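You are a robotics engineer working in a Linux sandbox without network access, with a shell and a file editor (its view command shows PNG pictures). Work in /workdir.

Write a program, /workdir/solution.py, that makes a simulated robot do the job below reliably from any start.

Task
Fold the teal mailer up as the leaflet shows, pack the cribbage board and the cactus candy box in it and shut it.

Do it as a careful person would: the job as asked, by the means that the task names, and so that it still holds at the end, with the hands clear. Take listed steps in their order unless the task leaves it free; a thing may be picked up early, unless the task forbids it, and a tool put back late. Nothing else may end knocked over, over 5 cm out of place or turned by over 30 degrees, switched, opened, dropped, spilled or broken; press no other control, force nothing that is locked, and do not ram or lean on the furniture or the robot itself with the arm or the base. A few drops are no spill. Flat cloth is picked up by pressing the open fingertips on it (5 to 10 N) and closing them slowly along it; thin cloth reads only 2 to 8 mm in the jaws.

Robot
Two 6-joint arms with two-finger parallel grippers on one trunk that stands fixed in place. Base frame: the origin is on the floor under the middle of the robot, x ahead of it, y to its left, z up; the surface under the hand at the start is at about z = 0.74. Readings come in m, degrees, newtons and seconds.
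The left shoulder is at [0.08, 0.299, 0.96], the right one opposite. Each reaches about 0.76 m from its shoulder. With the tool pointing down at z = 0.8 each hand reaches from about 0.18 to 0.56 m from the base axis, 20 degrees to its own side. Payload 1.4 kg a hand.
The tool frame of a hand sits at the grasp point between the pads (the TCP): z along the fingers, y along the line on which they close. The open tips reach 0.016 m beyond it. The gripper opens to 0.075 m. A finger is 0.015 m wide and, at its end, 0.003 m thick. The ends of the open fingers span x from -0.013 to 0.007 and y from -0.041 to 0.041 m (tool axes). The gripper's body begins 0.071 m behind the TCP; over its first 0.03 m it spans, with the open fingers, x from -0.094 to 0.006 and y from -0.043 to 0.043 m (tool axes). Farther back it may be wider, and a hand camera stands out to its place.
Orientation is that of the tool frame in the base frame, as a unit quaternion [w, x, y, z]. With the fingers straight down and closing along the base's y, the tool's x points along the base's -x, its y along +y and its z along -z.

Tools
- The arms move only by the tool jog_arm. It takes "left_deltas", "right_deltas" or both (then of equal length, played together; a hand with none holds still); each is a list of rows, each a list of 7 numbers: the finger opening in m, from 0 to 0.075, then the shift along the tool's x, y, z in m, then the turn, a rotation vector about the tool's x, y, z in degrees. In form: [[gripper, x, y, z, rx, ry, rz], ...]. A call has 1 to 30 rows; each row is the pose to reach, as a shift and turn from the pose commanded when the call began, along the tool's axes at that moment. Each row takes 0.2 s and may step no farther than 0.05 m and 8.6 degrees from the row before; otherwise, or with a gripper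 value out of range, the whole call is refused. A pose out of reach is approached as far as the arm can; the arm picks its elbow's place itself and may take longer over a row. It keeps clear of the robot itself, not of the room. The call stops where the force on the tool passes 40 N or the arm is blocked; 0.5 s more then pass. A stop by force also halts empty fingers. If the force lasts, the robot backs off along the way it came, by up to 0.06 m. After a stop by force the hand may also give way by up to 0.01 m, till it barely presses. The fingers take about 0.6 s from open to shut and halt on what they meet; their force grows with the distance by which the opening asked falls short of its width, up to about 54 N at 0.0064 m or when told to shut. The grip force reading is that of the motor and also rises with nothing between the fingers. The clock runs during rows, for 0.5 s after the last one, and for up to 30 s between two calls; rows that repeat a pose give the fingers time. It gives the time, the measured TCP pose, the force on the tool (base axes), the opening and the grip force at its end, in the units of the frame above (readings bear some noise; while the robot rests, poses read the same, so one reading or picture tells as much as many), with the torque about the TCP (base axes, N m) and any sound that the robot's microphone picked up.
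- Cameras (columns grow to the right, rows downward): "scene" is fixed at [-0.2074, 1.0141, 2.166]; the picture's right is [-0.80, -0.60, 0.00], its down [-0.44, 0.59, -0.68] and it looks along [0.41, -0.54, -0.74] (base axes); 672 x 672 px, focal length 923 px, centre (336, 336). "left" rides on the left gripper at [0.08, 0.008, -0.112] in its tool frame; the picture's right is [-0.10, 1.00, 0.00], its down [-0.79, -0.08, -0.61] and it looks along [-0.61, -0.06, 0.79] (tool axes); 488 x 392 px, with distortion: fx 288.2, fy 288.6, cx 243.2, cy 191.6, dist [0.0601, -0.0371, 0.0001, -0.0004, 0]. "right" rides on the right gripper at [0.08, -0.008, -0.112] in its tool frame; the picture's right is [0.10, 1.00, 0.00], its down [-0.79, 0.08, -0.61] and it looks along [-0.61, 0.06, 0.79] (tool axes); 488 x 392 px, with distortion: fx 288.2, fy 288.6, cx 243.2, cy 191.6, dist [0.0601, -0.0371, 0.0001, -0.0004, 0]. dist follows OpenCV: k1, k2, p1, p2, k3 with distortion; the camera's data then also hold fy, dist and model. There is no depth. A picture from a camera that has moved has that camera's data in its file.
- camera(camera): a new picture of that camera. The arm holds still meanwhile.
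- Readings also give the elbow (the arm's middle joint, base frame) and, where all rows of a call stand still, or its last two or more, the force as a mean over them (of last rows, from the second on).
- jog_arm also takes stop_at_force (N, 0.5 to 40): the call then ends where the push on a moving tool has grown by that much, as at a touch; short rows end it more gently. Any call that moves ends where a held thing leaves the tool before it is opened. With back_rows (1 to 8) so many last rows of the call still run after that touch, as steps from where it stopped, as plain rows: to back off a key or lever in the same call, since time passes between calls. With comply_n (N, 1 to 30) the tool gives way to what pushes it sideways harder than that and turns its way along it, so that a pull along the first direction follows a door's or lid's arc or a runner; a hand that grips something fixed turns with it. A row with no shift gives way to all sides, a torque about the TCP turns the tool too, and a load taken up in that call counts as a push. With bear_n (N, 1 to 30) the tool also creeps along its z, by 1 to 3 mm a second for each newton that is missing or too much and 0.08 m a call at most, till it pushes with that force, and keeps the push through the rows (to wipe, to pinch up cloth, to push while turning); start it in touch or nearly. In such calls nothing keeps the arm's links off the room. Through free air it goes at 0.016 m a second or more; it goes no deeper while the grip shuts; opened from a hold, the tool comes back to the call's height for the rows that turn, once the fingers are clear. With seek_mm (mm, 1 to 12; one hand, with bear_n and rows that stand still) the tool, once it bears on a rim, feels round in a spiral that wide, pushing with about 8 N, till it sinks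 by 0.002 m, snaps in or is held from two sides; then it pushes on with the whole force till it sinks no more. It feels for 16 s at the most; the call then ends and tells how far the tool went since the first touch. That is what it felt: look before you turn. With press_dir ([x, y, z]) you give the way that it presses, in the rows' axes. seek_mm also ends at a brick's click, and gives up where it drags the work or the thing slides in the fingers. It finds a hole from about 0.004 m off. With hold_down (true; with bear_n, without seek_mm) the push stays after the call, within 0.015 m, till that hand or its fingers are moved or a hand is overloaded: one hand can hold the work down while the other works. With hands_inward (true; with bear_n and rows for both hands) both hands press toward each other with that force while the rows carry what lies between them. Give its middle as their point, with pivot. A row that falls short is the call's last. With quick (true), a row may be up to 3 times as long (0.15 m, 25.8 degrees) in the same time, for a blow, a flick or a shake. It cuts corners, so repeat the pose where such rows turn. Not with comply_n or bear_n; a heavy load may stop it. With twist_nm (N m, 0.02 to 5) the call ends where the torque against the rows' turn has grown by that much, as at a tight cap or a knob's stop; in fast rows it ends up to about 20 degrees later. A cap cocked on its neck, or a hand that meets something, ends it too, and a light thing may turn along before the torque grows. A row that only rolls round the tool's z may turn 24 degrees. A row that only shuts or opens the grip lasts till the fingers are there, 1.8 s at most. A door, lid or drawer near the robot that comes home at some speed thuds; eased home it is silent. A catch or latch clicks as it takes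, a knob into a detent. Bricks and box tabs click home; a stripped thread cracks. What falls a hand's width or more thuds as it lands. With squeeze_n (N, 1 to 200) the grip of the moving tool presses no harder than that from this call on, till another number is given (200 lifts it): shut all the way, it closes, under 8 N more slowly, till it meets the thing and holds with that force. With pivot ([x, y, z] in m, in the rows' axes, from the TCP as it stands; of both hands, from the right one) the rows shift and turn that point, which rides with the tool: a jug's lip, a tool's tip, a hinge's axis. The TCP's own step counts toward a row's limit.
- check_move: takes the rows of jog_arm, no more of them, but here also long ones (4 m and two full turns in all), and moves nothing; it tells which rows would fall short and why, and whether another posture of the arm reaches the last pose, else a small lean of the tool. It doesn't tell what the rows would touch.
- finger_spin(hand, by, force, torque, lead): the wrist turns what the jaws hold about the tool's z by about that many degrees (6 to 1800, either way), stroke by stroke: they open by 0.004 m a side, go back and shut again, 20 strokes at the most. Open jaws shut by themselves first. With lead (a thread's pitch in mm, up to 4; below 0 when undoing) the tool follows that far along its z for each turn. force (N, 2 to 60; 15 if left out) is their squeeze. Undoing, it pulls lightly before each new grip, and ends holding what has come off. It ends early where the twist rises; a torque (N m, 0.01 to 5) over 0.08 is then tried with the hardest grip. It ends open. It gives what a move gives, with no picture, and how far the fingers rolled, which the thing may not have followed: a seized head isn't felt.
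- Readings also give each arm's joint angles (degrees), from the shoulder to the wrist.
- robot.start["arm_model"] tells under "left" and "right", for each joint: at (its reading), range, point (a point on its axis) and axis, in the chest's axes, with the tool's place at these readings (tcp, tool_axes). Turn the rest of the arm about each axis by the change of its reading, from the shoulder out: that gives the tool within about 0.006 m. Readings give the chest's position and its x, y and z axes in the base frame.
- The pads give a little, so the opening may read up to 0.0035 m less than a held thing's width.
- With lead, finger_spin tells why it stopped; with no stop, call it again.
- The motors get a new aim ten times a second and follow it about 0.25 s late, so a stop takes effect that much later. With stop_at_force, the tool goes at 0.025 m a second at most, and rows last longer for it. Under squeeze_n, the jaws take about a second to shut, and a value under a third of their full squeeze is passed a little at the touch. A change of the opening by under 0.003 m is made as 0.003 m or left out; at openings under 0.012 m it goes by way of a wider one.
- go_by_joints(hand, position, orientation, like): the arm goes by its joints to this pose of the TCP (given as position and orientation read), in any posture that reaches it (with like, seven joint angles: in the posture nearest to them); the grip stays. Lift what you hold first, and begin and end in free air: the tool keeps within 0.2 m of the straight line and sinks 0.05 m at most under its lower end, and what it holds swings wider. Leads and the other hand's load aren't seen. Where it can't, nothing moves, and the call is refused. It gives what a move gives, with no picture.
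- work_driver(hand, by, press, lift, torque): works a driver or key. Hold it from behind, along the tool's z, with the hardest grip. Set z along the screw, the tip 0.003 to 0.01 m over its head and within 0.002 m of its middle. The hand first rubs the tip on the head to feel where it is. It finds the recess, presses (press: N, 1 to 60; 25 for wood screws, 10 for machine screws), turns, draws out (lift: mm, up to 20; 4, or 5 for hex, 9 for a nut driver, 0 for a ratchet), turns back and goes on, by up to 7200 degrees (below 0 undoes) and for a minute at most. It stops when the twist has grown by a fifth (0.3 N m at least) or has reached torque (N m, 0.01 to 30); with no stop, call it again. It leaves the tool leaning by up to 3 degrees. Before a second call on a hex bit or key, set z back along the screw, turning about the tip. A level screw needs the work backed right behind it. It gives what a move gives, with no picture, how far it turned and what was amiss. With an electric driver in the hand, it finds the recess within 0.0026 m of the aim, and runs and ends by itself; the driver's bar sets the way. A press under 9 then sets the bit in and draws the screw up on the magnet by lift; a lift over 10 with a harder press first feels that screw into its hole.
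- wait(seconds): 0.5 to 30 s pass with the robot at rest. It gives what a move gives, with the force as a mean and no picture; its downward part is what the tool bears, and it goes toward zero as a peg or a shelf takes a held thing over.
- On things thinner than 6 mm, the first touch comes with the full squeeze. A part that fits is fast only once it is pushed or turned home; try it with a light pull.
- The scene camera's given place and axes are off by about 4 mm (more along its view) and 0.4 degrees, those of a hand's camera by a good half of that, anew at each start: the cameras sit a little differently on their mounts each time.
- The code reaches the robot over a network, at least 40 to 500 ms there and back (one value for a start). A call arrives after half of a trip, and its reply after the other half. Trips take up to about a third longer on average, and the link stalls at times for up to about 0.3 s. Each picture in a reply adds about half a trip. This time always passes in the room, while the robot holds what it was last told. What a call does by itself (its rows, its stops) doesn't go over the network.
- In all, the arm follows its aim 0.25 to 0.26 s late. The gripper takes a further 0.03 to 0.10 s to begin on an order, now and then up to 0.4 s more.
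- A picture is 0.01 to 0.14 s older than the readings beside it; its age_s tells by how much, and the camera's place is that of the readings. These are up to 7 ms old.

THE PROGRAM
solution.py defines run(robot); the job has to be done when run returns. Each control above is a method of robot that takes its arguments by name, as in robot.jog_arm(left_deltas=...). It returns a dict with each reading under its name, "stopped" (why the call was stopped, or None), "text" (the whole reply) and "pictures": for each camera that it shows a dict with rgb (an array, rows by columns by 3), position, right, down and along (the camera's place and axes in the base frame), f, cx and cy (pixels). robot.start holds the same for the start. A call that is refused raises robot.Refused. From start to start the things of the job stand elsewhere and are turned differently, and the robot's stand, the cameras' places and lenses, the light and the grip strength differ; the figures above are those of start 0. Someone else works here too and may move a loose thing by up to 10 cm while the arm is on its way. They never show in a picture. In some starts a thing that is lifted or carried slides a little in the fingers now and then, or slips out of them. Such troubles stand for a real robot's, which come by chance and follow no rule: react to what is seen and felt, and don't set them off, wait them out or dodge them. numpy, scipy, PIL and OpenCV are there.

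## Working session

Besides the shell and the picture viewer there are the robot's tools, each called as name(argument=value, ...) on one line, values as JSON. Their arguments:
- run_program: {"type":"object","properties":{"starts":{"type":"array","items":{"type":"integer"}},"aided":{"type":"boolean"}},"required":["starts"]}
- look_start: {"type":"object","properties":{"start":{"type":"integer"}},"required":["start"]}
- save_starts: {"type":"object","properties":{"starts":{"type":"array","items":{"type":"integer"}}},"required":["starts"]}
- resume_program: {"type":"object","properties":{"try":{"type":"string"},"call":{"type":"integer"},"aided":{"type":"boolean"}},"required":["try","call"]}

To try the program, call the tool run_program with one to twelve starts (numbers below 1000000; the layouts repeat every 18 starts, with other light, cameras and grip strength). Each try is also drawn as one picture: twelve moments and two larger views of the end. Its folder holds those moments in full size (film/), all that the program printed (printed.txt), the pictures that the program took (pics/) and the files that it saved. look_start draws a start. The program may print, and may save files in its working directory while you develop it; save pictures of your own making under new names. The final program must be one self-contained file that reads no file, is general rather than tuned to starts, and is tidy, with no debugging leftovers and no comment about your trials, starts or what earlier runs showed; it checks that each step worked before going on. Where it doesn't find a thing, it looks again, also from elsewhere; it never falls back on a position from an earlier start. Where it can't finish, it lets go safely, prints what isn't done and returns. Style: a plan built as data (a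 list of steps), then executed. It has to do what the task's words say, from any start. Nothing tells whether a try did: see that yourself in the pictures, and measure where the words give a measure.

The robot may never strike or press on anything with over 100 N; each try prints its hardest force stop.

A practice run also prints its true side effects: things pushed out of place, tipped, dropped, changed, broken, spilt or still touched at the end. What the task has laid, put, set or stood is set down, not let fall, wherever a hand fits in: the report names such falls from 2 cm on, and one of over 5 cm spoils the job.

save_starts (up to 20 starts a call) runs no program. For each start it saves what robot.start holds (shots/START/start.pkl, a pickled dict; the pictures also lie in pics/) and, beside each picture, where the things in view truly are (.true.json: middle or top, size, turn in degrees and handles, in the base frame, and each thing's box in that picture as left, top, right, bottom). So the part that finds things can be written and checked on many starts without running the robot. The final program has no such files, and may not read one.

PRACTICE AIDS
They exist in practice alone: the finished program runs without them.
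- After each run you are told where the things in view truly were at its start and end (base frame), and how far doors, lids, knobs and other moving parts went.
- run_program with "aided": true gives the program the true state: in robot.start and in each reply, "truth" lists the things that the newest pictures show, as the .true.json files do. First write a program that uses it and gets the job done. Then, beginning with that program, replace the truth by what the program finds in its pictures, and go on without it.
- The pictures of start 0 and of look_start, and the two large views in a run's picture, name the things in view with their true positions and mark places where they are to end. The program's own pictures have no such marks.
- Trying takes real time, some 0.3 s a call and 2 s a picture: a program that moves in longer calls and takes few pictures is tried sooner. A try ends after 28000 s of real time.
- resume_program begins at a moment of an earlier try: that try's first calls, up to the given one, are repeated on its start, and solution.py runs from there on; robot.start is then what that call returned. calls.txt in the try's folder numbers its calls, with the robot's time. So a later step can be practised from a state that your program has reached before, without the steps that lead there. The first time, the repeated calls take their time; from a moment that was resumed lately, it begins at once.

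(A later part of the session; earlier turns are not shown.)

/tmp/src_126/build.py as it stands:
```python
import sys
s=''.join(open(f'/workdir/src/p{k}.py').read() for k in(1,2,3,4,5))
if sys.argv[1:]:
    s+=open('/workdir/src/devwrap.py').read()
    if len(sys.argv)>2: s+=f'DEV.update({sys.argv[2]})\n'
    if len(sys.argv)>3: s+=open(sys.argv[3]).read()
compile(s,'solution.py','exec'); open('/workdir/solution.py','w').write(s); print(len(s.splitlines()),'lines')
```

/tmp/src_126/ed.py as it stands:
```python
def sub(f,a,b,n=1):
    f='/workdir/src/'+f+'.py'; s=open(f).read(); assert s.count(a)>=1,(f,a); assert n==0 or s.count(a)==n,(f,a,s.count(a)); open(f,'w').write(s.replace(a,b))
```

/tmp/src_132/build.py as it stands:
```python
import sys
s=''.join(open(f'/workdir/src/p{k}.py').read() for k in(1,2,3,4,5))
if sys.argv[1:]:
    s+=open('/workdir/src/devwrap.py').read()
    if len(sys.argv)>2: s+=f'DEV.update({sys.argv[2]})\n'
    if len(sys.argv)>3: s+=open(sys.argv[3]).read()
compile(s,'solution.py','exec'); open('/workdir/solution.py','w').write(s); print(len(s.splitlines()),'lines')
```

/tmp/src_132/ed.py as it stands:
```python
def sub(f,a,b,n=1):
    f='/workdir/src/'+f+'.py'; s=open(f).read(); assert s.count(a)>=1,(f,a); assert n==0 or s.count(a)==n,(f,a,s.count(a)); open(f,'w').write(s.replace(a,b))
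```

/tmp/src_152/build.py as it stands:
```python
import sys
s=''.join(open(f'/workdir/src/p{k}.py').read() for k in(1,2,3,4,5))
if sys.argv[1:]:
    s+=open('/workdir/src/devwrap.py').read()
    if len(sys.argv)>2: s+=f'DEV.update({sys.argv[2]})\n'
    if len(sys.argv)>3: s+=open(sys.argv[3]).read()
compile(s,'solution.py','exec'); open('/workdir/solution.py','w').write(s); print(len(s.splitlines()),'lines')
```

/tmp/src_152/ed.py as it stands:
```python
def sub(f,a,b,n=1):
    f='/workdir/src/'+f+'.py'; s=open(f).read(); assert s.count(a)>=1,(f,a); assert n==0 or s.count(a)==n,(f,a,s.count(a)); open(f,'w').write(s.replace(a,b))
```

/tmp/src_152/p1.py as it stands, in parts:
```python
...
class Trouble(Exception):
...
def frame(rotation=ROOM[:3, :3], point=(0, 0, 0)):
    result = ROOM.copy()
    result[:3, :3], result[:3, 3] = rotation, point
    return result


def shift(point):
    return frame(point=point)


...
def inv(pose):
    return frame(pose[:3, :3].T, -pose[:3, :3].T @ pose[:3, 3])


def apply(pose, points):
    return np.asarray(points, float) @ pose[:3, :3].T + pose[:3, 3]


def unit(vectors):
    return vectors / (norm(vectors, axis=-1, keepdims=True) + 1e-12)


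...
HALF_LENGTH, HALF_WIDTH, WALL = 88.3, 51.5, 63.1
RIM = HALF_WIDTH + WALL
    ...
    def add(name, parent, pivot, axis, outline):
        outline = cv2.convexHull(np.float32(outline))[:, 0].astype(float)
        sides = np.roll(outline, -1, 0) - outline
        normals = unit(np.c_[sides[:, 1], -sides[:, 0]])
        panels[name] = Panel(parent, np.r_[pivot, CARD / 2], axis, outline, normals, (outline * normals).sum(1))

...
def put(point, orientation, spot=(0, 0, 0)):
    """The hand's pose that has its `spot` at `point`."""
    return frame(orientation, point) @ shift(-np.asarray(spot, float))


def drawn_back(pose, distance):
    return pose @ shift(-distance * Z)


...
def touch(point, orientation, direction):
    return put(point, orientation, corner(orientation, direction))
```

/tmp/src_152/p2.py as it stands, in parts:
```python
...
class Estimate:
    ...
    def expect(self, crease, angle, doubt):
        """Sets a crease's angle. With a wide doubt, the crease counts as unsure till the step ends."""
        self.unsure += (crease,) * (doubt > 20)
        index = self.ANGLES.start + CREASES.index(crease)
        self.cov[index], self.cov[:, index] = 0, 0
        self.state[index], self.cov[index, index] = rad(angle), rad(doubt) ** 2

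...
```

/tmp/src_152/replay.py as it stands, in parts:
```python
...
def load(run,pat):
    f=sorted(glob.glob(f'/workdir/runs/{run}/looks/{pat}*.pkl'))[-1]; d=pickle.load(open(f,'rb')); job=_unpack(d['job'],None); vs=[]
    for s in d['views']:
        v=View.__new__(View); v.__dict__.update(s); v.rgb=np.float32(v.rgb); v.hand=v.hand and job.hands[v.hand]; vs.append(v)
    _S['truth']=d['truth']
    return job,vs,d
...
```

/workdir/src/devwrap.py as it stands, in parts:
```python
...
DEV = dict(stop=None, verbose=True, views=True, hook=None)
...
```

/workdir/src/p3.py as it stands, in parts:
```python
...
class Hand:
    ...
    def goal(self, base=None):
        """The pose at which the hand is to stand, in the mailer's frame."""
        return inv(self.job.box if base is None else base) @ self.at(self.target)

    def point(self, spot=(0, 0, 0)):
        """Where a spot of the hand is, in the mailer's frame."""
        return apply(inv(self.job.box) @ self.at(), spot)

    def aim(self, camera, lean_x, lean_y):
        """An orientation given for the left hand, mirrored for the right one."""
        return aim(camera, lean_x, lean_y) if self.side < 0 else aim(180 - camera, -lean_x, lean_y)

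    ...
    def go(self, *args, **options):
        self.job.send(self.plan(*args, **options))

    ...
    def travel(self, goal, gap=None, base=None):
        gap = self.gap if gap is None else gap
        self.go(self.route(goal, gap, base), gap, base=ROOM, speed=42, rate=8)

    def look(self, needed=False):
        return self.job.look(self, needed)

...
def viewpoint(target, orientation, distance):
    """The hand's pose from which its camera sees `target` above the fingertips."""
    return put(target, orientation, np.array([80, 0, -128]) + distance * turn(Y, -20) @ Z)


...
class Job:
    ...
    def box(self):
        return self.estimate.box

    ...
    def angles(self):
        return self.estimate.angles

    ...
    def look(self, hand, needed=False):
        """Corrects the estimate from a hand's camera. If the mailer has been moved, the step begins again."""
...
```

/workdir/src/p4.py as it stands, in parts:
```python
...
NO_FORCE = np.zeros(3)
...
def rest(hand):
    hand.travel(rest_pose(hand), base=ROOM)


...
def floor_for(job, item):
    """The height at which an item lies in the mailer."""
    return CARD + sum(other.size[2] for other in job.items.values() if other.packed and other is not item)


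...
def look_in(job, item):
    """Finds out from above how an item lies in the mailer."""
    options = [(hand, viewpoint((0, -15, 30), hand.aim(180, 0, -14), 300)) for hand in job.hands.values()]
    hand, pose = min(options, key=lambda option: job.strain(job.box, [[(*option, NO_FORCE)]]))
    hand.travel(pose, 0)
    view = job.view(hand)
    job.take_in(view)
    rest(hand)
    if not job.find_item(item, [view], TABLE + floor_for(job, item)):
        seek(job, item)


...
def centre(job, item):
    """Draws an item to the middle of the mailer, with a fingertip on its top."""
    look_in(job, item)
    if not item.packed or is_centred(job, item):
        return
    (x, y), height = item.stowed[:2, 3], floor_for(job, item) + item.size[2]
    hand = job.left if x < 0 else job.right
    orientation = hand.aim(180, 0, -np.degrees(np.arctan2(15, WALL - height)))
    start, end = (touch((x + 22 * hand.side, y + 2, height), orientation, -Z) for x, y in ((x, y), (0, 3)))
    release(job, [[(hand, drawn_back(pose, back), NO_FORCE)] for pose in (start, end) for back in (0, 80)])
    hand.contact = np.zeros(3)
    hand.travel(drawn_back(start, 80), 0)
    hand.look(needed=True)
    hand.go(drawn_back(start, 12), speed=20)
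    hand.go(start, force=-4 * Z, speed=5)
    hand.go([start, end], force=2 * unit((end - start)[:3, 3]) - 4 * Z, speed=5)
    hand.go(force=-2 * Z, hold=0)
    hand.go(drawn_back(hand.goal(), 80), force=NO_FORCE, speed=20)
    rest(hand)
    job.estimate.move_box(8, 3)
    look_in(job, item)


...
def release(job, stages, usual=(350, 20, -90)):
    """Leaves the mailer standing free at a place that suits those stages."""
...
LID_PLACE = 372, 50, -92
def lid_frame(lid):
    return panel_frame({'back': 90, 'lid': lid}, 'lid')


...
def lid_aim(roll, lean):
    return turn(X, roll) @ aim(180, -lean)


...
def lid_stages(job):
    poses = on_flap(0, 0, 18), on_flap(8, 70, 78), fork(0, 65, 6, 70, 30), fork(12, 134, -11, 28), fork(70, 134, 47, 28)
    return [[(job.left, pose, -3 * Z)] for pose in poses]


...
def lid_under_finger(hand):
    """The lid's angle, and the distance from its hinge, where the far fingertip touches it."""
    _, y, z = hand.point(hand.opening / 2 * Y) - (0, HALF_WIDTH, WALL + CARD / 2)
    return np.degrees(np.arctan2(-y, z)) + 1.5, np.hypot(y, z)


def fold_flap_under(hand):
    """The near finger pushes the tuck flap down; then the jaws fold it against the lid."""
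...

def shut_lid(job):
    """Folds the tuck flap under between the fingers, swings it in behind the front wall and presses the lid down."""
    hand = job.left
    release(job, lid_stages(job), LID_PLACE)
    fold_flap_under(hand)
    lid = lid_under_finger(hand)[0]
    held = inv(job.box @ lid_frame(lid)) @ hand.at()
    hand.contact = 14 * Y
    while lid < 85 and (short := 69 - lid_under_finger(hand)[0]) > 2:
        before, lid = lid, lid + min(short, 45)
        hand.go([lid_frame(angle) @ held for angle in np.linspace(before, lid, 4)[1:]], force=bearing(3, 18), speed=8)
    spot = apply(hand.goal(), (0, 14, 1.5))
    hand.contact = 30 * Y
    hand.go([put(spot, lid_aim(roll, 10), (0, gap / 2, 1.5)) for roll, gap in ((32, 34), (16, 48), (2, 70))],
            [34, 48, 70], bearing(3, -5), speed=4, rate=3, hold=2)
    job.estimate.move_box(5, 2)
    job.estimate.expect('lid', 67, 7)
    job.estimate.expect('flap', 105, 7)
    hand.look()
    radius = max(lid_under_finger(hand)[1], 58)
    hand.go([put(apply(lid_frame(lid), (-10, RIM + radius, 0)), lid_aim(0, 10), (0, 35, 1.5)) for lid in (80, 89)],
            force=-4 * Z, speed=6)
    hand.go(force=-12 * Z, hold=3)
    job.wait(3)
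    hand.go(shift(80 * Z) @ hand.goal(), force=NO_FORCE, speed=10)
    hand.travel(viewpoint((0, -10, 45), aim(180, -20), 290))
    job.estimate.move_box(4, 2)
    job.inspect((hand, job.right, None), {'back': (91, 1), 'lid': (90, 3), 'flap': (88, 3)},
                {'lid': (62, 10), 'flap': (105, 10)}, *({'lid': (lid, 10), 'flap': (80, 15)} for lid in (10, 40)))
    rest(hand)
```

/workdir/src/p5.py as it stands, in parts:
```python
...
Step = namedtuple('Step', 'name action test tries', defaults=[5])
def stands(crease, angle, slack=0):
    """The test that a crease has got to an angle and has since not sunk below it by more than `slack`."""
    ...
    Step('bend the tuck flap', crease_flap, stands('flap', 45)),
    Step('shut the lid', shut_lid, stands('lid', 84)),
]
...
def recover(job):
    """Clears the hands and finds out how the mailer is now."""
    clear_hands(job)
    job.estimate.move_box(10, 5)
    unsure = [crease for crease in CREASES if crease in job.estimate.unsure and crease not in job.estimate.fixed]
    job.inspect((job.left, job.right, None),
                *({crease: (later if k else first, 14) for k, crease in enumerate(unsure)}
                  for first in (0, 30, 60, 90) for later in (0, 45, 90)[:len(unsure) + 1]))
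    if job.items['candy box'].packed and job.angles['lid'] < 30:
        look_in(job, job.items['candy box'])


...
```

View /workdir/pics/m.png

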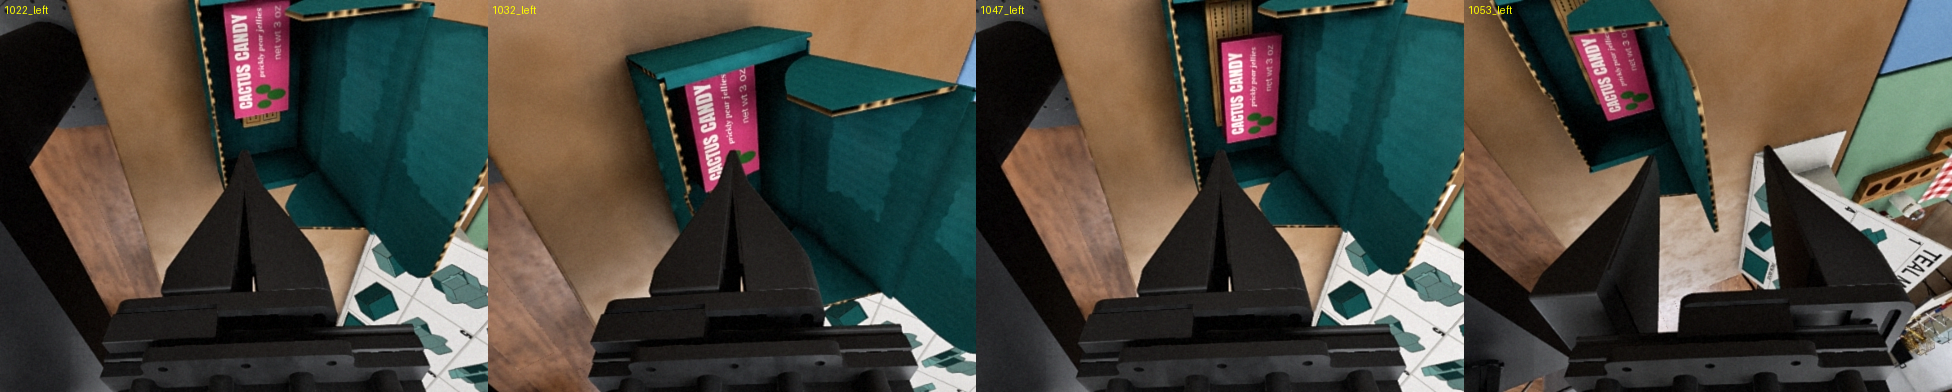

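```bash
cd /workdir; cat > /tmp/e5.py <<'E'
exec(open('/workdir/src/ed.py').read())
sub('p5', '''    if job.items['candy box'].packed and job.angles['lid'] < 30:
        look_in(job, job.items['candy box'])
''', '')
sub('p5', "Step('shut the lid', shut_lid, stands('lid', 84)),", "Step('shut the lid', shut_lid, lambda job: 'lid shut' in job.done),")
sub('p4', "viewpoint((0, -15, 30), hand.aim(180, 0, -14), 300)) for hand in job.hands.values()]", "viewpoint((0, 0, 30), hand.aim(180, 8, -10), 300)) for hand in job.hands.values()]")
sub('p4', '''    (x, y), height = item.stowed[:2, 3], floor_for(job, item) + item.size[2]
    hand = job.left if x < 0 else job.right
    orientation = hand.aim(180, 0, -np.degrees(np.arctan2(15, WALL - height)))
    start, end = (touch((x + 22 * hand.side, y + 2, height), orientation, -Z) for x, y in ((x, y), (0, 3)))
    release(job, [[(hand, drawn_back(pose, back), NO_FORCE)] for pose in (start, end) for back in (0, 80)])
    hand.contact = np.zeros(3)
    hand.travel(drawn_back(start, 80), 0)
    hand.look(needed=True)
    hand.go(drawn_back(start, 12), speed=20)
    hand.go(start, force=-4 * Z, speed=5)
    hand.go([start, end], force=2 * unit((end - start)[:3, 3]) - 4 * Z, speed=5)
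    hand.go(force=-2 * Z, hold=0)
    hand.go(drawn_back(hand.goal(), 80), force=NO_FORCE, speed=20)
''', '''    x, y = item.stowed[:2, 3]
    hand, way = job.left if x < 0 else job.right, np.array([-x, 3 - y, 0])
    start = touch((x, y + 5, floor_for(job, item) + item.size[2]), hand.aim(180, 0, -10), -Z)
    release(job, [[(hand, shift(step + height * Z) @ start, NO_FORCE)] for step in (0, way) for height in (0, 80)])
    hand.contact = np.zeros(3)
    hand.travel(shift(80 * Z) @ start, 0)
    hand.look(needed=True)
    hand.go(shift(12 * Z) @ start, speed=20)
    hand.go(start, force=-4 * Z, speed=5)
    start = frame(start[:3, :3], hand.point())
    hand.go([start, shift(way) @ start], force=2 * unit(way) - 4 * Z, speed=5)
    hand.go(force=-2 * Z, hold=0)
    hand.go(shift(80 * Z) @ hand.goal(), force=NO_FORCE, speed=20)
''')
sub('p4', '''def shut_lid(job):
    """Folds the tuck flap under between the fingers, swings it in behind the front wall and presses the lid down."""
    hand = job.left
    release(job, lid_stages(job), LID_PLACE)
    fold_flap_under(hand)
    lid = lid_under_finger(hand)[0]
''', '''def swing_flap_in(hand):
    """Swings the lid down with the flap folded under, and lets that spring out behind the front wall."""
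    job, lid = hand.job, lid_under_finger(hand)[0]
''')
sub('p4', '''    job.estimate.expect('flap', 105, 7)
    hand.look()
    radius = max(lid_under_finger(hand)[1], 58)
    hand.go([put(apply(lid_frame(lid), (-10, RIM + radius, 0)), lid_aim(0, 10), (0, 35, 1.5)) for lid in (80, 89)],
            force=-4 * Z, speed=6)
''', '''    job.estimate.expect('flap', 105, 7)


def on_lid(lid, radius):
    """The pose with the far fingertip on the lid, at that distance from its hinge."""
    return put(apply(lid_frame(lid), (-10, RIM + radius, 0)), lid_aim(0, 10), (0, 35, 1.5))


def shut_lid(job):
    """Gets the tuck flap behind the front wall, unless it is there, and presses the lid down."""
    hand = job.left
    release(job, lid_stages(job), LID_PLACE)
    if job.angles['lid'] < 65:
        fold_flap_under(hand)
        swing_flap_in(hand)
    else:
        hand.contact = 30 * Y
        hand.travel(shift(20 * Z) @ on_lid(65, 75), 70)
    hand.look()
    radius = np.clip(lid_under_finger(hand)[1], 58, 85)
    hand.go([on_lid(lid, radius) for lid in (80, 89)], force=-4 * Z, speed=6)
''')
sub('p4', '''for lid in (10, 40)))
    rest(hand)''', '''for lid in (10, 40)))
    if job.angles['lid'] > 84:
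        job.done.add('lid shut')
    rest(hand)''')
E
python3 /tmp/e5.py; cat > src/h_off.py <<'E'
_sd = set_down
def set_down(hand, pose):
    if hand.job.is_folded and abs(apply(inv(hand.job.box), pose[:3, 3])[:2]).max() < 30:
        pose = shift(hand.job.box[:3, :3] @ DEV['off'][hand.load[0].name[1]]) @ pose
    _sd(hand, pose)
E
python3 src/build.py dev "halt=4, off={'r':(17,-6,0),'a':(-27,-6,0)}" src/h_off.py; for r in 149_start134 150_start152 151_start116; do head -1 runs/$r/log.txt; grep -E "^== pack" runs/$r/log.txt | cut -c1-100; done; grep -hE "shut_lid:.* \|l" runs/13[89]*/log.txt | awk 'NR%1==0' | grep "g[67][09]" | grep -E "fl=10" | head -12 | cut -c1-100
```

```text
2655 lines
resumed at 417 mismatch 0.0
resumed at 396 mismatch 0.0
resumed at 630 mismatch 0.0
  944 shut_lid:2225 |l[-15 -27 88] e[-3 -5 -7] F[1 -0 -0] g70.6/0 li=75 fl=102
  1135 shut_lid:2225 |l[-18 -28 90] e[-5 -7 -6] F[0 -1 -0] g70.0/0 li=74 fl=103
  1034 shut_lid:2225 |l[-9 -18 84] e[1 4 -2] F[-1 1 2] g69.6/0 M[370 59 -91 0] fl=103
  929 shut_lid:2225 |l[-11 -21 87] e[-0 1 -3] F[-2 0 1] g70.0/0 M[360 47 -91 0] fl=104
  912 shut_lid:2225 |l[-11 -20 86] e[0 3 -2] F[-0 0 2] g70.1/0 M[363 48 -91 0] fl=103
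  1226 shut_lid:2225 |l[-9 -18 86] e[1 6 -2] F[-2 -0 1] g69.6/0 M[365 40 -92 0] fl=103
  904 shut_lid:2231 |l[-12 -22 85] e[-0 1 -4] F[-1 -0 0] g69.7/0 M[371 54 -90 0] fl=102
  1060 shut_lid:2231 |l[-13 -20 89] e[-3 -3 -5] F[-1 0 1] g70.1/1 fl=104
  951 shut_lid:2231 |l[-12 -19 91] e[-2 0 -4] F[-1 -2 0] g70.3/0 M[370 36 -91 0] fl=105
  941 shut_lid:2231 |l[-11 -19 85] e[-0 4 -3] F[-0 -1 1] g69.9/0 M[372 49 -91 0] fl=102
  881 shut_lid:2231 |l[-11 -20 85] e[0 3 -2] F[-1 -1 0] g70.1/0 M[362 39 -92 0] fl=103
```

```bash
cd /workdir; ls src; wc -l src/p*.py; cat src/h_off.py; ls runs | tail -20; cat src/p5.py
```

```text
build.py
devwrap.py
dry.py
ed.py
h_adopt.py
h_fix.py
h_off.py
h_pinch.py
h_press.py
h_probe.py
h_tab.py
p1.py
p2.py
p3.py
p4.py
p5.py
replay.py
t_mask.py
t_survey.py
   316 src/p1.py
   335 src/p2.py
   612 src/p3.py
  1080 src/p4.py
   136 src/p5.py
  2479 total
_sd = set_down
def set_down(hand, pose):
    if hand.job.is_folded and abs(apply(inv(hand.job.box), pose[:3, 3])[:2]).max() < 30:
        pose = shift(hand.job.box[:3, :3] @ DEV['off'][hand.load[0].name[1]]) @ pose
    _sd(hand, pose)
149_start134
150_start152
151_start116
152_start218
152_start219
152_start220
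152_start221
152_start222
152_start223
152_start224
152_start225
152_start226
152_start227
152_start228
152_start229
153_start229
154_start228
154_start229
155_start228
156_start229


# ------------------------------------------------------------------------------------------------------------- the plan

Step = namedtuple('Step', 'name action test tries', defaults=[5])


def stands(crease, angle, slack=0):
    """The test that a crease has got to an angle and has since not sunk below it by more than `slack`."""
    def test(job):
        if job.angles[crease] >= angle:
            job.done.add((crease, angle))
        return (crease, angle) in job.done and job.angles[crease] >= angle - slack

    return test


def item_step(words, name, action, test):
    return Step(words.format(name), lambda job: action(job, job.items[name]), lambda job: test(job, job.items[name]),
                12)


def side_step(words, side, action, test):
    return Step(words, lambda job: action(job, side), lambda job: test(job, side), 6)


def side_steps(side, name):
    def ear(wall):
        folded = stands(f'{name} {wall} ear', 76, 8)
        return Step(f'fold the {name} {wall} ear in', lambda job: fold_ear(job, side, wall),
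                    lambda job: is_rolled(job, side) or folded(job))

    return [ear('back'), ear('front'), side_step(f'roll the {name} side wall over', side, roll_side, is_rolled),
            side_step(f'work the {name} tab into its slot', side, seat_tab, is_seated),
            side_step(f'press the {name} tab home', side, press_tab, is_pressed)]


def item_steps(name):
    return [item_step('pack the {}', name, pack, lambda job, item: item.packed),
            item_step('centre the {}', name, centre, is_centred)]


PLAN = [
    Step('find the mailer and the items', survey, lambda job: 'survey' in job.done, 2),
    *(item_step('put the {} aside', name, put_aside, is_aside) for name in ('cribbage board', 'candy box')),
    Step('slide the blank into place', slide_blank, is_in_place, 16),
    Step('lift the front wall', pinch_front_wall, stands('front', 40), 30),
    Step('raise the front wall', raise_front_wall, stands('front', 52)),
    Step('make the front wall stay up', set_front_wall, stands('front', 72, 14)),
    Step('raise the back wall', raise_back_wall, stands('back', 38)),
    Step('make the back wall stay up', set_back_wall, stands('back', 70, 14)),
    *side_steps(1, 'right'),
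    *side_steps(-1, 'left'),
    *item_steps('cribbage board'),
    *item_steps('candy box'),
    Step("fold the lid's left wing in", lambda job: fold_wing(job, -1), stands('left wing', 80)),
    Step("fold the lid's right wing in", lambda job: fold_wing(job, 1), stands('right wing', 80)),
    Step('bend the tuck flap', crease_flap, stands('flap', 45)),
    Step('shut the lid', shut_lid, lambda job: 'lid shut' in job.done),
]


def put_back(hand):
    """Takes the item in a hand back to where it lay, unless it has not left that place."""
    item, grasp = hand.load
    if apart(hand.at(), item.pose @ grasp)[0] > 15:
        check_held(hand, item)
        hand.travel(shift(35 * Z) @ grasp, base=item.pose)
        set_down(hand, item.pose)
    hand.load = None


def is_at_card(hand):
    return card_clearance(hand.balls(hand.joints(), hand.opening)[0], hand.job.box, hand.job.angles) < 12


def clear_hands(job):
    """Sets down what the hands hold, lets go of the mailer and takes the hands away."""
    for hand in sorted(job.hands.values(), key=lambda hand: bool(hand.grip)):
        hand.go(hand.at(), force=NO_FORCE, torque=NO_FORCE, base=ROOM, learn=False)
        if hand.load:
            put_back(hand)
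        if hand.grip:
            let_go(hand)
        elif hand.at()[2, 3] < TABLE + 150 or is_at_card(hand):
            hand.go(gap=max(hand.gap, min(hand.opening + 25, 75) * (hand.opening > 1)), hold=2)
            hand.go(drawn_back(hand.goal(), 70), speed=15)
    for hand in job.hands.values():
        rest(hand)


def recover(job):
    """Clears the hands and finds out how the mailer is now."""
    clear_hands(job)
    job.estimate.move_box(10, 5)
    unsure = [crease for crease in CREASES if crease in job.estimate.unsure and crease not in job.estimate.fixed]
    job.inspect((job.left, job.right, None),
                *({crease: (later if k else first, 14) for k, crease in enumerate(unsure)}
                  for first in (0, 30, 60, 90) for later in (0, 45, 90)[:len(unsure) + 1]))


def work(job):
    """Always does the first step whose result is missing. Returns the steps that are left when one keeps failing.

    Every third try at a step begins with a new hold on the mailer.
    """
    tries = dict.fromkeys(PLAN, 0)
    while step := next((step for step in PLAN if not step.test(job)), None):
        if tries[step] == step.tries:
            break
        tries[step] += 1
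        print(step.name)
        job.estimate.unsure = ()
        try:
            if tries[step] % 3 == 0 and (job.left.grip or job.right.grip):
                clear_hands(job)
            step.action(job)
        except Trouble as trouble:
            print(f'  {trouble}')
            attempt(recover, job)
    return PLAN[PLAN.index(step):] if step else []


def attempt(action, job):
    for _ in range(3):
        try:
            return action(job)
        except Trouble as trouble:
            print(f'  {trouble}')


def run(robot):
    job = Job(robot)
    left = work(job)
    attempt(clear_hands, job)
    print('not done: ' + '; '.join(step.name for step in left) if left else 'the mailer is packed and shut')
```

```bash
cd /workdir; cp -r src /tmp/src_156; for r in 139_start121 139_start134 139_start152 138_start100; do echo $r; grep "^== pack" runs/$r/log.txt; done; ls runs | grep -E "^1[345]"| tr '\n' ' '; sed -n 760,1080p src/p4.py
```

```text
139_start121
== pack the cribbage board | call 853 t=835 real=732 cpu=97 chk=85 | box[325 42 -84] err[1 -1 0] fr=90 ba=89 lfe=90 lbe=90 lo=89 lt=88(95) li=91(84) rfe=90 rbe=90 ro=89 rt=87(92) ri=91(88)
== pack the candy box | call 884 t=866 real=752 cpu=99 chk=87 | box[323 43 -84] err[1 1 0] fr=90 ba=89 lfe=90 lbe=90 lo=89 lt=88(95) li=91(84) rfe=90 rbe=90 ro=89 rt=87(92) ri=91(88)
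139_start134
== pack the cribbage board | call 734 t=999 real=802 cpu=86 chk=144 | box[337 34 -84] err[-5 -2 0] fr=89 ba=89 li=3(0) lfe=90 lbe=90 lo=90 lt=88(95) li=91(85) rfe=90 rbe=90 ro=89 rt=87(91) ri=91(88)
== pack the candy box | call 765 t=1040 real=825 cpu=88 chk=148 | box[336 35 -84] err[-3 -0 0] fr=89 ba=89 li=3(-0) lfe=90 lbe=90 lo=90 lt=88(95) li=91(85) rfe=90 rbe=90 ro=89 rt=87(91) ri=91(88)
139_start152
== pack the cribbage board | call 674 t=765 real=655 cpu=87 chk=95 | box[341 32 -86] err[5 7 -0] fr=87(90) ba=89 lfe=90 lbe=90 lo=90 lt=88(92) li=91(88) rfe=90 rbe=90 ro=89 rt=87(90) ri=91
== pack the candy box | call 705 t=798 real=674 cpu=89 chk=98 | box[340 32 -87] err[7 8 0] fr=87(90) ba=89 li=2(-0) lfe=90 lbe=90 lo=90 lt=88(92) li=91(88) rfe=90 rbe=90 ro=89 rt=87(90) ri=91
138_start100
== pack the cribbage board | call 735 t=843 real=634 cpu=95 chk=84 | box[334 40 -85] err[2 2 0] fr=89 ba=88 li=2 lfe=90 lbe=90 lo=90 lt=88(94) li=91(86) rfe=90 rbe=90 ro=89 rt=87(91) ri=91(88) rw=-2(1)
== pack the candy box | call 766 t=875 real=655 cpu=97 chk=87 | box[332 41 -84] err[3 3 1] fr=89 ba=88 li=2(-1) lfe=90 lbe=90 lo=90 lt=88(94) li=91(86) rfe=90 rbe=90 ro=89 rt=87(91) ri=91(88)
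130_start100 131_start100 132_start100 132_start103 132_start104 132_start59 132_start62 132_start64 133_start104 134_start104 135_start100 136_start100 137_start100 138_start100 138_start103 138_start104 138_start114 138_start115 138_start116 139_start118 139_start121 139_start122 139_start132 139_start134 139_start152 140_start122 141_start206 141_start207 141_start208 141_start209 141_start210 141_start211 141_start212 141_start213 141_start214 141_start215 141_start216 141_start217 142_start208 142_start217 143_start208 144_start208 145_start208 146_start208 147_start208 148_start114 149_start134 150_start152 151_start116 152_start218 152_start219 152_start220 152_start221 152_start222 152_start223 152_start224 152_start225 152_start226 152_start227 152_start228 152_start229 153_start229 154_start228 154_start229 155_start228 156_start229     return touch((hand.side * x, 4, z), hand.aim(270, -52, 0), -Z)


def lifting_side(hand, outer, bow):
    t = np.clip((outer - 30) / 60, 0, 1)
    return lifting(side_angles(hand, outer, bow, bow), f'{hand.name} inner', (hand.side * 219.5, 4 - 15 * t),
                   -hand.side * X, 25, hand.aim(270, 17 * t - 52, -28 * t), .8)


def rolling_side(hand, angle, lean):
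    """The pose and the force of the inner finger on the inner wall, when that is bent by an angle in all."""
    angles, wall = side_angles(hand, 90, angle / 2, angle / 2), f'{hand.name} inner'
    pose = put(on_panel(angles, wall, hand.side * 195, -11, -1.5), hand.aim(270, -lean, -32), hand.side * 26.5 * Y)
    return pose, 1.5 * panel_frame(angles, wall)[:3, 2]


def astride(hand, x, z, lean, gap):
    """The pose with the outer fingertip at x and z, and the other one toward the middle of the mailer."""
    point = hand.side * x, -3 - .4 * max(z - 20, 0), z
    return put(point, hand.aim(270, -lean, -32), -hand.side * gap / 2 * Y)


def lean_back_wall(holder, angle):
    """Sets a back wall that is still loose to an angle. Leant back, it lets the flap and the hand pass the wing."""
    if holder.grip.crease == 'back' and holder.bend != angle:
        holder.go(bent(holder, angle), rate=3)
        holder.bend = angle
        holder.job.estimate.expect('back', angle - 2, 3)


def raise_flat_side(hand):
    """The other hand tips the mailer, so that a fingertip gets under the side flap and sweeps it up and over."""
    job, holder = hand.job, hand.other
    hand.travel(under_side(hand, 250, 60), 0)
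    hand.look(needed=True)
    held = holder.goal()
    job.send(holder.plan(tilted(held, -7 * hand.side), force=NO_FORCE, rate=3), hand.plan(under_side(hand, 238, 20)))
    hand.go([under_side(hand, 235, 4), under_side(hand, 197, 4)], speed=15)
    holder.go(held, force=-5 * Z, rate=3)
    lean_back_wall(holder, 84)
    expect_side(hand, *[(45, 30)] * 3)
    follow(hand, [lifting_side(hand, outer, min(outer / 5, 11)) for outer in range(15, 91, 15)], speed=15)
    states = [side_angles(hand, (outer, 6), (8, 8), (8, 8)) for outer in (90, 5)]
    if job.likeliest([job.view(hand)], states).angles[f'{hand.name} outer'] < 45:
        raise Trouble('the finger has missed the side flap')
    look_at_side(hand, (90, 5), (10, 8), (10, 8))
    hand.contact = hand.side * 26.5 * Y
    hand.go(rolling_side(hand, 30, 35)[0], [50], speed=4, hold=2)
    follow(hand, [rolling_side(hand, *key) for key in ((50, 35), (70, 33), (90, 25))], speed=10)


def raise_bent_side(hand):
    """The outer finger pushes a side flap that has sprung back upright again."""
    start = astride(hand, 102 + 36 / np.tan(rad(min(side_now(hand)[0], 52))), 36, 35, 65)
    lean_back_wall(hand.other, 84)
    hand.travel(drawn_back(start, 70), 65)
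    hand.look(needed=True)
    expect_side(hand, *[(60, 30)] * 3)
    hand.go([drawn_back(start, 50), start, astride(hand, 90.5, 40, 35, 65)], speed=10)


def hold_for_side(hand):
    """Till one side is locked, the other hand has to keep the back wall upright, or its ear would be in the way."""
    keys = [(under_side(hand, 238, 4), NO_FORCE), lifting_side(hand, 45, 9), lifting_side(hand, 90, 11),
            rolling_side(hand, 70, 33), (astride(hand, 84.5, 12, 0, 0), NO_FORCE),
            (shift(-25 * Y) @ astride(hand, 90.5, 40, 15, 50), NO_FORCE)]
    grip, usual = (ear_grip(-1), (380, 50, -88)) if hand.side > 0 else (holding(hand.side), (380, 30, -95))
    station(hand.other, grip, usual, keys, [(hand.side * 197, 4), (hand.side * HALF_LENGTH, -20)])
    hand.contact = np.zeros(3)


def rock_side(hand):
    """Rocks the double wall between jaws that are just as wide as it is thick, so that its tab finds the slot.

    A loose back wall is kept just short of upright, where it neither pinches the double wall nor props it with its ear.
    """
    for back in 89, 86.5, 88, 87:
        lean_back_wall(hand.other, back)
        hand.go([astride(hand, 90.5, 20, 0, 13)], [13], speed=3, hold=3)
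        hand.go(gap=9.5, hold=5)
        hand.go([astride(hand, 84.5, z, lean, 0) for z, lean in ((20, -4), (14, 4), (6, 0))],
                force=np.outer((0, 4, 10), -Z), speed=3, rate=2, hold=3)
        hand.go(force=NO_FORCE, learn=False)
        if 'click' in hand.job.sounds:
            break
    hand.go(gap=26, hold=2)
    lean_back_wall(hand.other, 90)
    hand.go([shift(75 * Z) @ hand.goal(), shift(75 * Z) @ drawn_back(hand.goal(), 40)])
    hand.job.done.add(('tab seated', hand.side))
    inspect_side(hand)
    rest(hand)


def roll_side(job, side):
    """Rolls a side flap over the ears between the fingers."""
    hand = job.hands[side]
    hold_for_side(hand)
    (raise_flat_side if side_now(hand)[0] < 30 else raise_bent_side)(hand)
    hand.contact = side * 26.5 * Y
    look_at_side(hand, (90, 5), (60, 20), (35, 20))
    for z, lean in ((40, 15), (28, 6), (20, 0)):
        hand.go(astride(hand, 90.5, z, lean, 50), [50], -1.5 * Z, speed=10)
    lean_back_wall(hand.other, 89)
    hand.contact, job.sounds = np.zeros(3), ''
    hand.go([astride(hand, 90.5, 20, 0, gap) for gap in (42, 34)], (42, 34), NO_FORCE, speed=3, hold=3)
    look_at_side(hand, (90, 5), (85, 10), (68, 10))
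    hand.go([astride(hand, 90.5, 20, 0, gap) for gap in (26, 18)], (26, 18), speed=3, hold=3)
    rock_side(hand)


def seat_tab(job, side):
    """Takes a rolled side wall whose tab stands beside the slot between the fingers again."""
    hand = job.hands[side]
    hold_for_side(hand)
    hand.travel(astride(hand, 84.5, 95, 0, 0), 28)
    hand.look(needed=True)
    hand.go(astride(hand, 84.5, 20, 0, 0), speed=12)
    hand.go(gap=18, hold=3)
    rock_side(hand)


def press_tab(job, side):
    """Presses on the top of a side wall whose tab is in its slot, so that the tab clicks and goes right home."""
    hand = job.hands[side]

    def over(z):
        return put((side * 80, 0, z), hand.aim(180, 0, -20))

    hand.contact = np.zeros(3)
    if side < 0:
        release(job, [[(hand, over(z), -16 * Z)] for z in (68, 110)])
    hand.travel(over(105), 0)
    inspect_side(hand)
    for force in 16, 19:
        if is_rolled(job, side):
            hand.go(over(80))
            hand.go(over(68), speed=6, hold=0, learn=False)
            hand.go(force=-force * Z, hold=3)
            hand.go(over(110), force=NO_FORCE)
            inspect_side(hand)
    if is_locked(job, side):
        job.done.add(('tab pressed', side))
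    else:
        job.done.discard(('tab seated', side))
    rest(hand)


def inspect_side(hand):
    """Notes the click of a tab, and looks at how the side wall stands."""
    job = hand.job
    if 'click' in job.sounds:
        job.sounds, ears = '', {f'{hand.name} {wall} ear': 90 for wall in ('front', 'back')}
        for crease, angle in {**side_angles(hand, 90, 88, 91), **ears, 'front': 89, 'back': 89}.items():
            job.estimate.fix(crease, angle)
    if is_locked(job, hand.side):
        hand.look()
    else:
        job.inspect((hand, hand.other, None), *side_states(hand))


def is_locked(job, side):
    return f'{job.hands[side].name} top' in job.estimate.fixed


def is_seated(job, side):
    return is_locked(job, side) or ('tab seated', side) in job.done


def is_pressed(job, side):
    return ('tab pressed', side) in job.done


def is_rolled(job, side):
    outer, top, inner = side_now(job.hands[side])
    return is_locked(job, side) or outer > 78 and top + inner > 145


# -------------------------------------------------------------------------------------------------------------- the lid

LID_PLACE = 372, 50, -92


def lid_frame(lid):
    return panel_frame({'back': 90, 'lid': lid}, 'lid')


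def flap_point(lid, flap, *point):
    return on_panel({'back': 90, 'lid': lid, 'flap': flap}, 'flap', *point)


def lid_aim(roll, lean):
    return turn(X, roll) @ aim(180, -lean)


def bearing(force, slant):
    """A force downward, slanted toward the back."""
    return -force * turn(X, slant) @ Z


def on_flap(lid, flap, roll):
    return put(flap_point(lid, flap, -30, 247, CARD / 2), lid_aim(roll, 12))


def fork(lid, flap, roll, gap, off=0):
    """The pose with the near fingertip on the tuck flap."""
    return put(flap_point(lid, flap, -10, 249, -off), lid_aim(roll, 10), (0, -gap / 2, 1.2))


def lid_stages(job):
    poses = on_flap(0, 0, 18), on_flap(8, 70, 78), fork(0, 65, 6, 70, 30), fork(12, 134, -11, 28), fork(70, 134, 47, 28)
    return [[(job.left, pose, -3 * Z)] for pose in poses]


def crease_flap(job):
    """Takes the tuck flap by its faces and rolls it forward, bearing down so that the mailer stays."""
    def astride_flap(roll, back):
        lid, flap = job.angles['lid'], job.angles['flap']
        return drawn_back(on_flap(lid, flap, lid + flap + roll), back)

    hand = job.left
    release(job, lid_stages(job), LID_PLACE)
    hand.contact = np.zeros(3)
    hand.travel(astride_flap(18, 45), 54)
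    hand.look(needed=True)
    hand.go(astride_flap(9, 38))
    hand.go(astride_flap(7, 0), speed=20)
    hand.go(gap=0, hold=3)
    if not 1 < hand.opening < 4.5:
        raise Trouble('the hand has missed the tuck flap')
    job.estimate.expect('flap', 40, 25)
    hand.go([on_flap(lid, flap, lid + flap) for lid, flap in ((5, 12), (7, 28), (8, 48), (8, 70))],
            force=bearing(3, 10), speed=12, rate=4)
    job.wait(8)
    hand.go([on_flap(4, 52, 56), on_flap(0, 36, 36)], force=NO_FORCE, speed=12, rate=4)

    def far_finger(lid, flap, roll, off=0):
        return put(flap_point(lid, flap, -25, 248, -off), lid_aim(roll, 12), (0, 22, 1.5))

    hand.contact = 22 * Y
    hand.go(gap=26, hold=2)
    hand.go(far_finger(0, 36, 36, 4), [44], speed=6, hold=2)
    hand.go(far_finger(0, 36, 10, 1), rate=4)
    follow(hand, [(far_finger(*key[:3]), bearing(*key[3:])) for key in (
        (11, 42, 8, 3, 5), (18, 52, 10, 4.5, 20), (21, 65, 15, 5, 27), (22, 80, 22, 5.3, 26), (20, 95, 20, 5.5, 24),
        (18, 108, 16, 5.8, 24))], speed=6)
    job.wait(8)
    hand.go([far_finger(12, 80, 14), far_finger(5, 60, 12, 8), far_finger(5, 60, 12, 35)], force=NO_FORCE, speed=12)
    job.estimate.move_box(3, 1.5)
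    job.estimate.expect('lid', 3, 4)
    job.inspect((hand, job.right, None), *outcomes('flap', 64, 8, [40, 15]))


def lid_under_finger(hand):
    """The lid's angle, and the distance from its hinge, where the far fingertip touches it."""
    _, y, z = hand.point(hand.opening / 2 * Y) - (0, HALF_WIDTH, WALL + CARD / 2)
    return np.degrees(np.arctan2(-y, z)) + 1.5, np.hypot(y, z)


def fold_flap_under(hand):
    """The near finger pushes the tuck flap down; then the jaws fold it against the lid."""
    job = hand.job
    hand.contact = -20 * Y
    hand.travel(shift(30 * Z) @ fork(job.angles['lid'], job.angles['flap'], 6, 70, 3), 70)
    hand.look(needed=True)
    lid, flap = min(job.angles['lid'], 55), job.angles['flap']
    hand.go([fork(lid, flap, 6, 70, 10), fork(lid, flap, 6, 70, 3)], speed=8)
    job.estimate.expect('lid', 45, 40)
    job.estimate.expect('flap', 90, 30)
    lid = max(lid, 12)
    for keys in (((max(flap, 88), 18, 66, 3, 12), (max(flap, 106), 14, 60, 3.6, 20)),
                 ((110, 8, 47, 3.6, 20), (112, 4, 37, 3.5, 20)),
                 ((120, 0, 34, 3, 15), (127, 0, 31, 2.5, 8), (134, 0, 28, 2, 0))):
        follow(hand, [(fork(lid, flap, lid / 2 - 17 + roll, gap), bearing(*force)) for flap, roll, gap, *force in keys],
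               [key[2] for key in keys], speed=4, rate=3, hold=3)


def swing_flap_in(hand):
    """Swings the lid down with the flap folded under, and lets that spring out behind the front wall."""
    job, lid = hand.job, lid_under_finger(hand)[0]
    held = inv(job.box @ lid_frame(lid)) @ hand.at()
    hand.contact = 14 * Y
    while lid < 85 and (short := 69 - lid_under_finger(hand)[0]) > 2:
        before, lid = lid, lid + min(short, 45)
        hand.go([lid_frame(angle) @ held for angle in np.linspace(before, lid, 4)[1:]], force=bearing(3, 18), speed=8)
    spot = apply(hand.goal(), (0, 14, 1.5))
    hand.contact = 30 * Y
    hand.go([put(spot, lid_aim(roll, 10), (0, gap / 2, 1.5)) for roll, gap in ((32, 34), (16, 48), (2, 70))],
            [34, 48, 70], bearing(3, -5), speed=4, rate=3, hold=2)
    job.estimate.move_box(5, 2)
    job.estimate.expect('lid', 67, 7)
    job.estimate.expect('flap', 105, 7)


def on_lid(lid, radius):
    """The pose with the far fingertip on the lid, at that distance from its hinge."""
    return put(apply(lid_frame(lid), (-10, RIM + radius, 0)), lid_aim(0, 10), (0, 35, 1.5))


def shut_lid(job):
    """Gets the tuck flap behind the front wall, unless it is there, and presses the lid down."""
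    hand = job.left
    release(job, lid_stages(job), LID_PLACE)
    if job.angles['lid'] < 65:
        fold_flap_under(hand)
        swing_flap_in(hand)
    else:
        hand.contact = 30 * Y
        hand.travel(shift(20 * Z) @ on_lid(65, 75), 70)
    hand.look()
    radius = np.clip(lid_under_finger(hand)[1], 58, 85)
    hand.go([on_lid(lid, radius) for lid in (80, 89)], force=-4 * Z, speed=6)
    hand.go(force=-12 * Z, hold=3)
    job.wait(3)
    hand.go(shift(80 * Z) @ hand.goal(), force=NO_FORCE, speed=10)
    hand.travel(viewpoint((0, -10, 45), aim(180, -20), 290))
    job.estimate.move_box(4, 2)
    job.inspect((hand, job.right, None), {'back': (91, 1), 'lid': (90, 3), 'flap': (88, 3)},
                {'lid': (62, 10), 'flap': (105, 10)}, *({'lid': (lid, 10), 'flap': (80, 15)} for lid in (10, 40)))
    if job.angles['lid'] > 84:
        job.done.add('lid shut')
    rest(hand)
```

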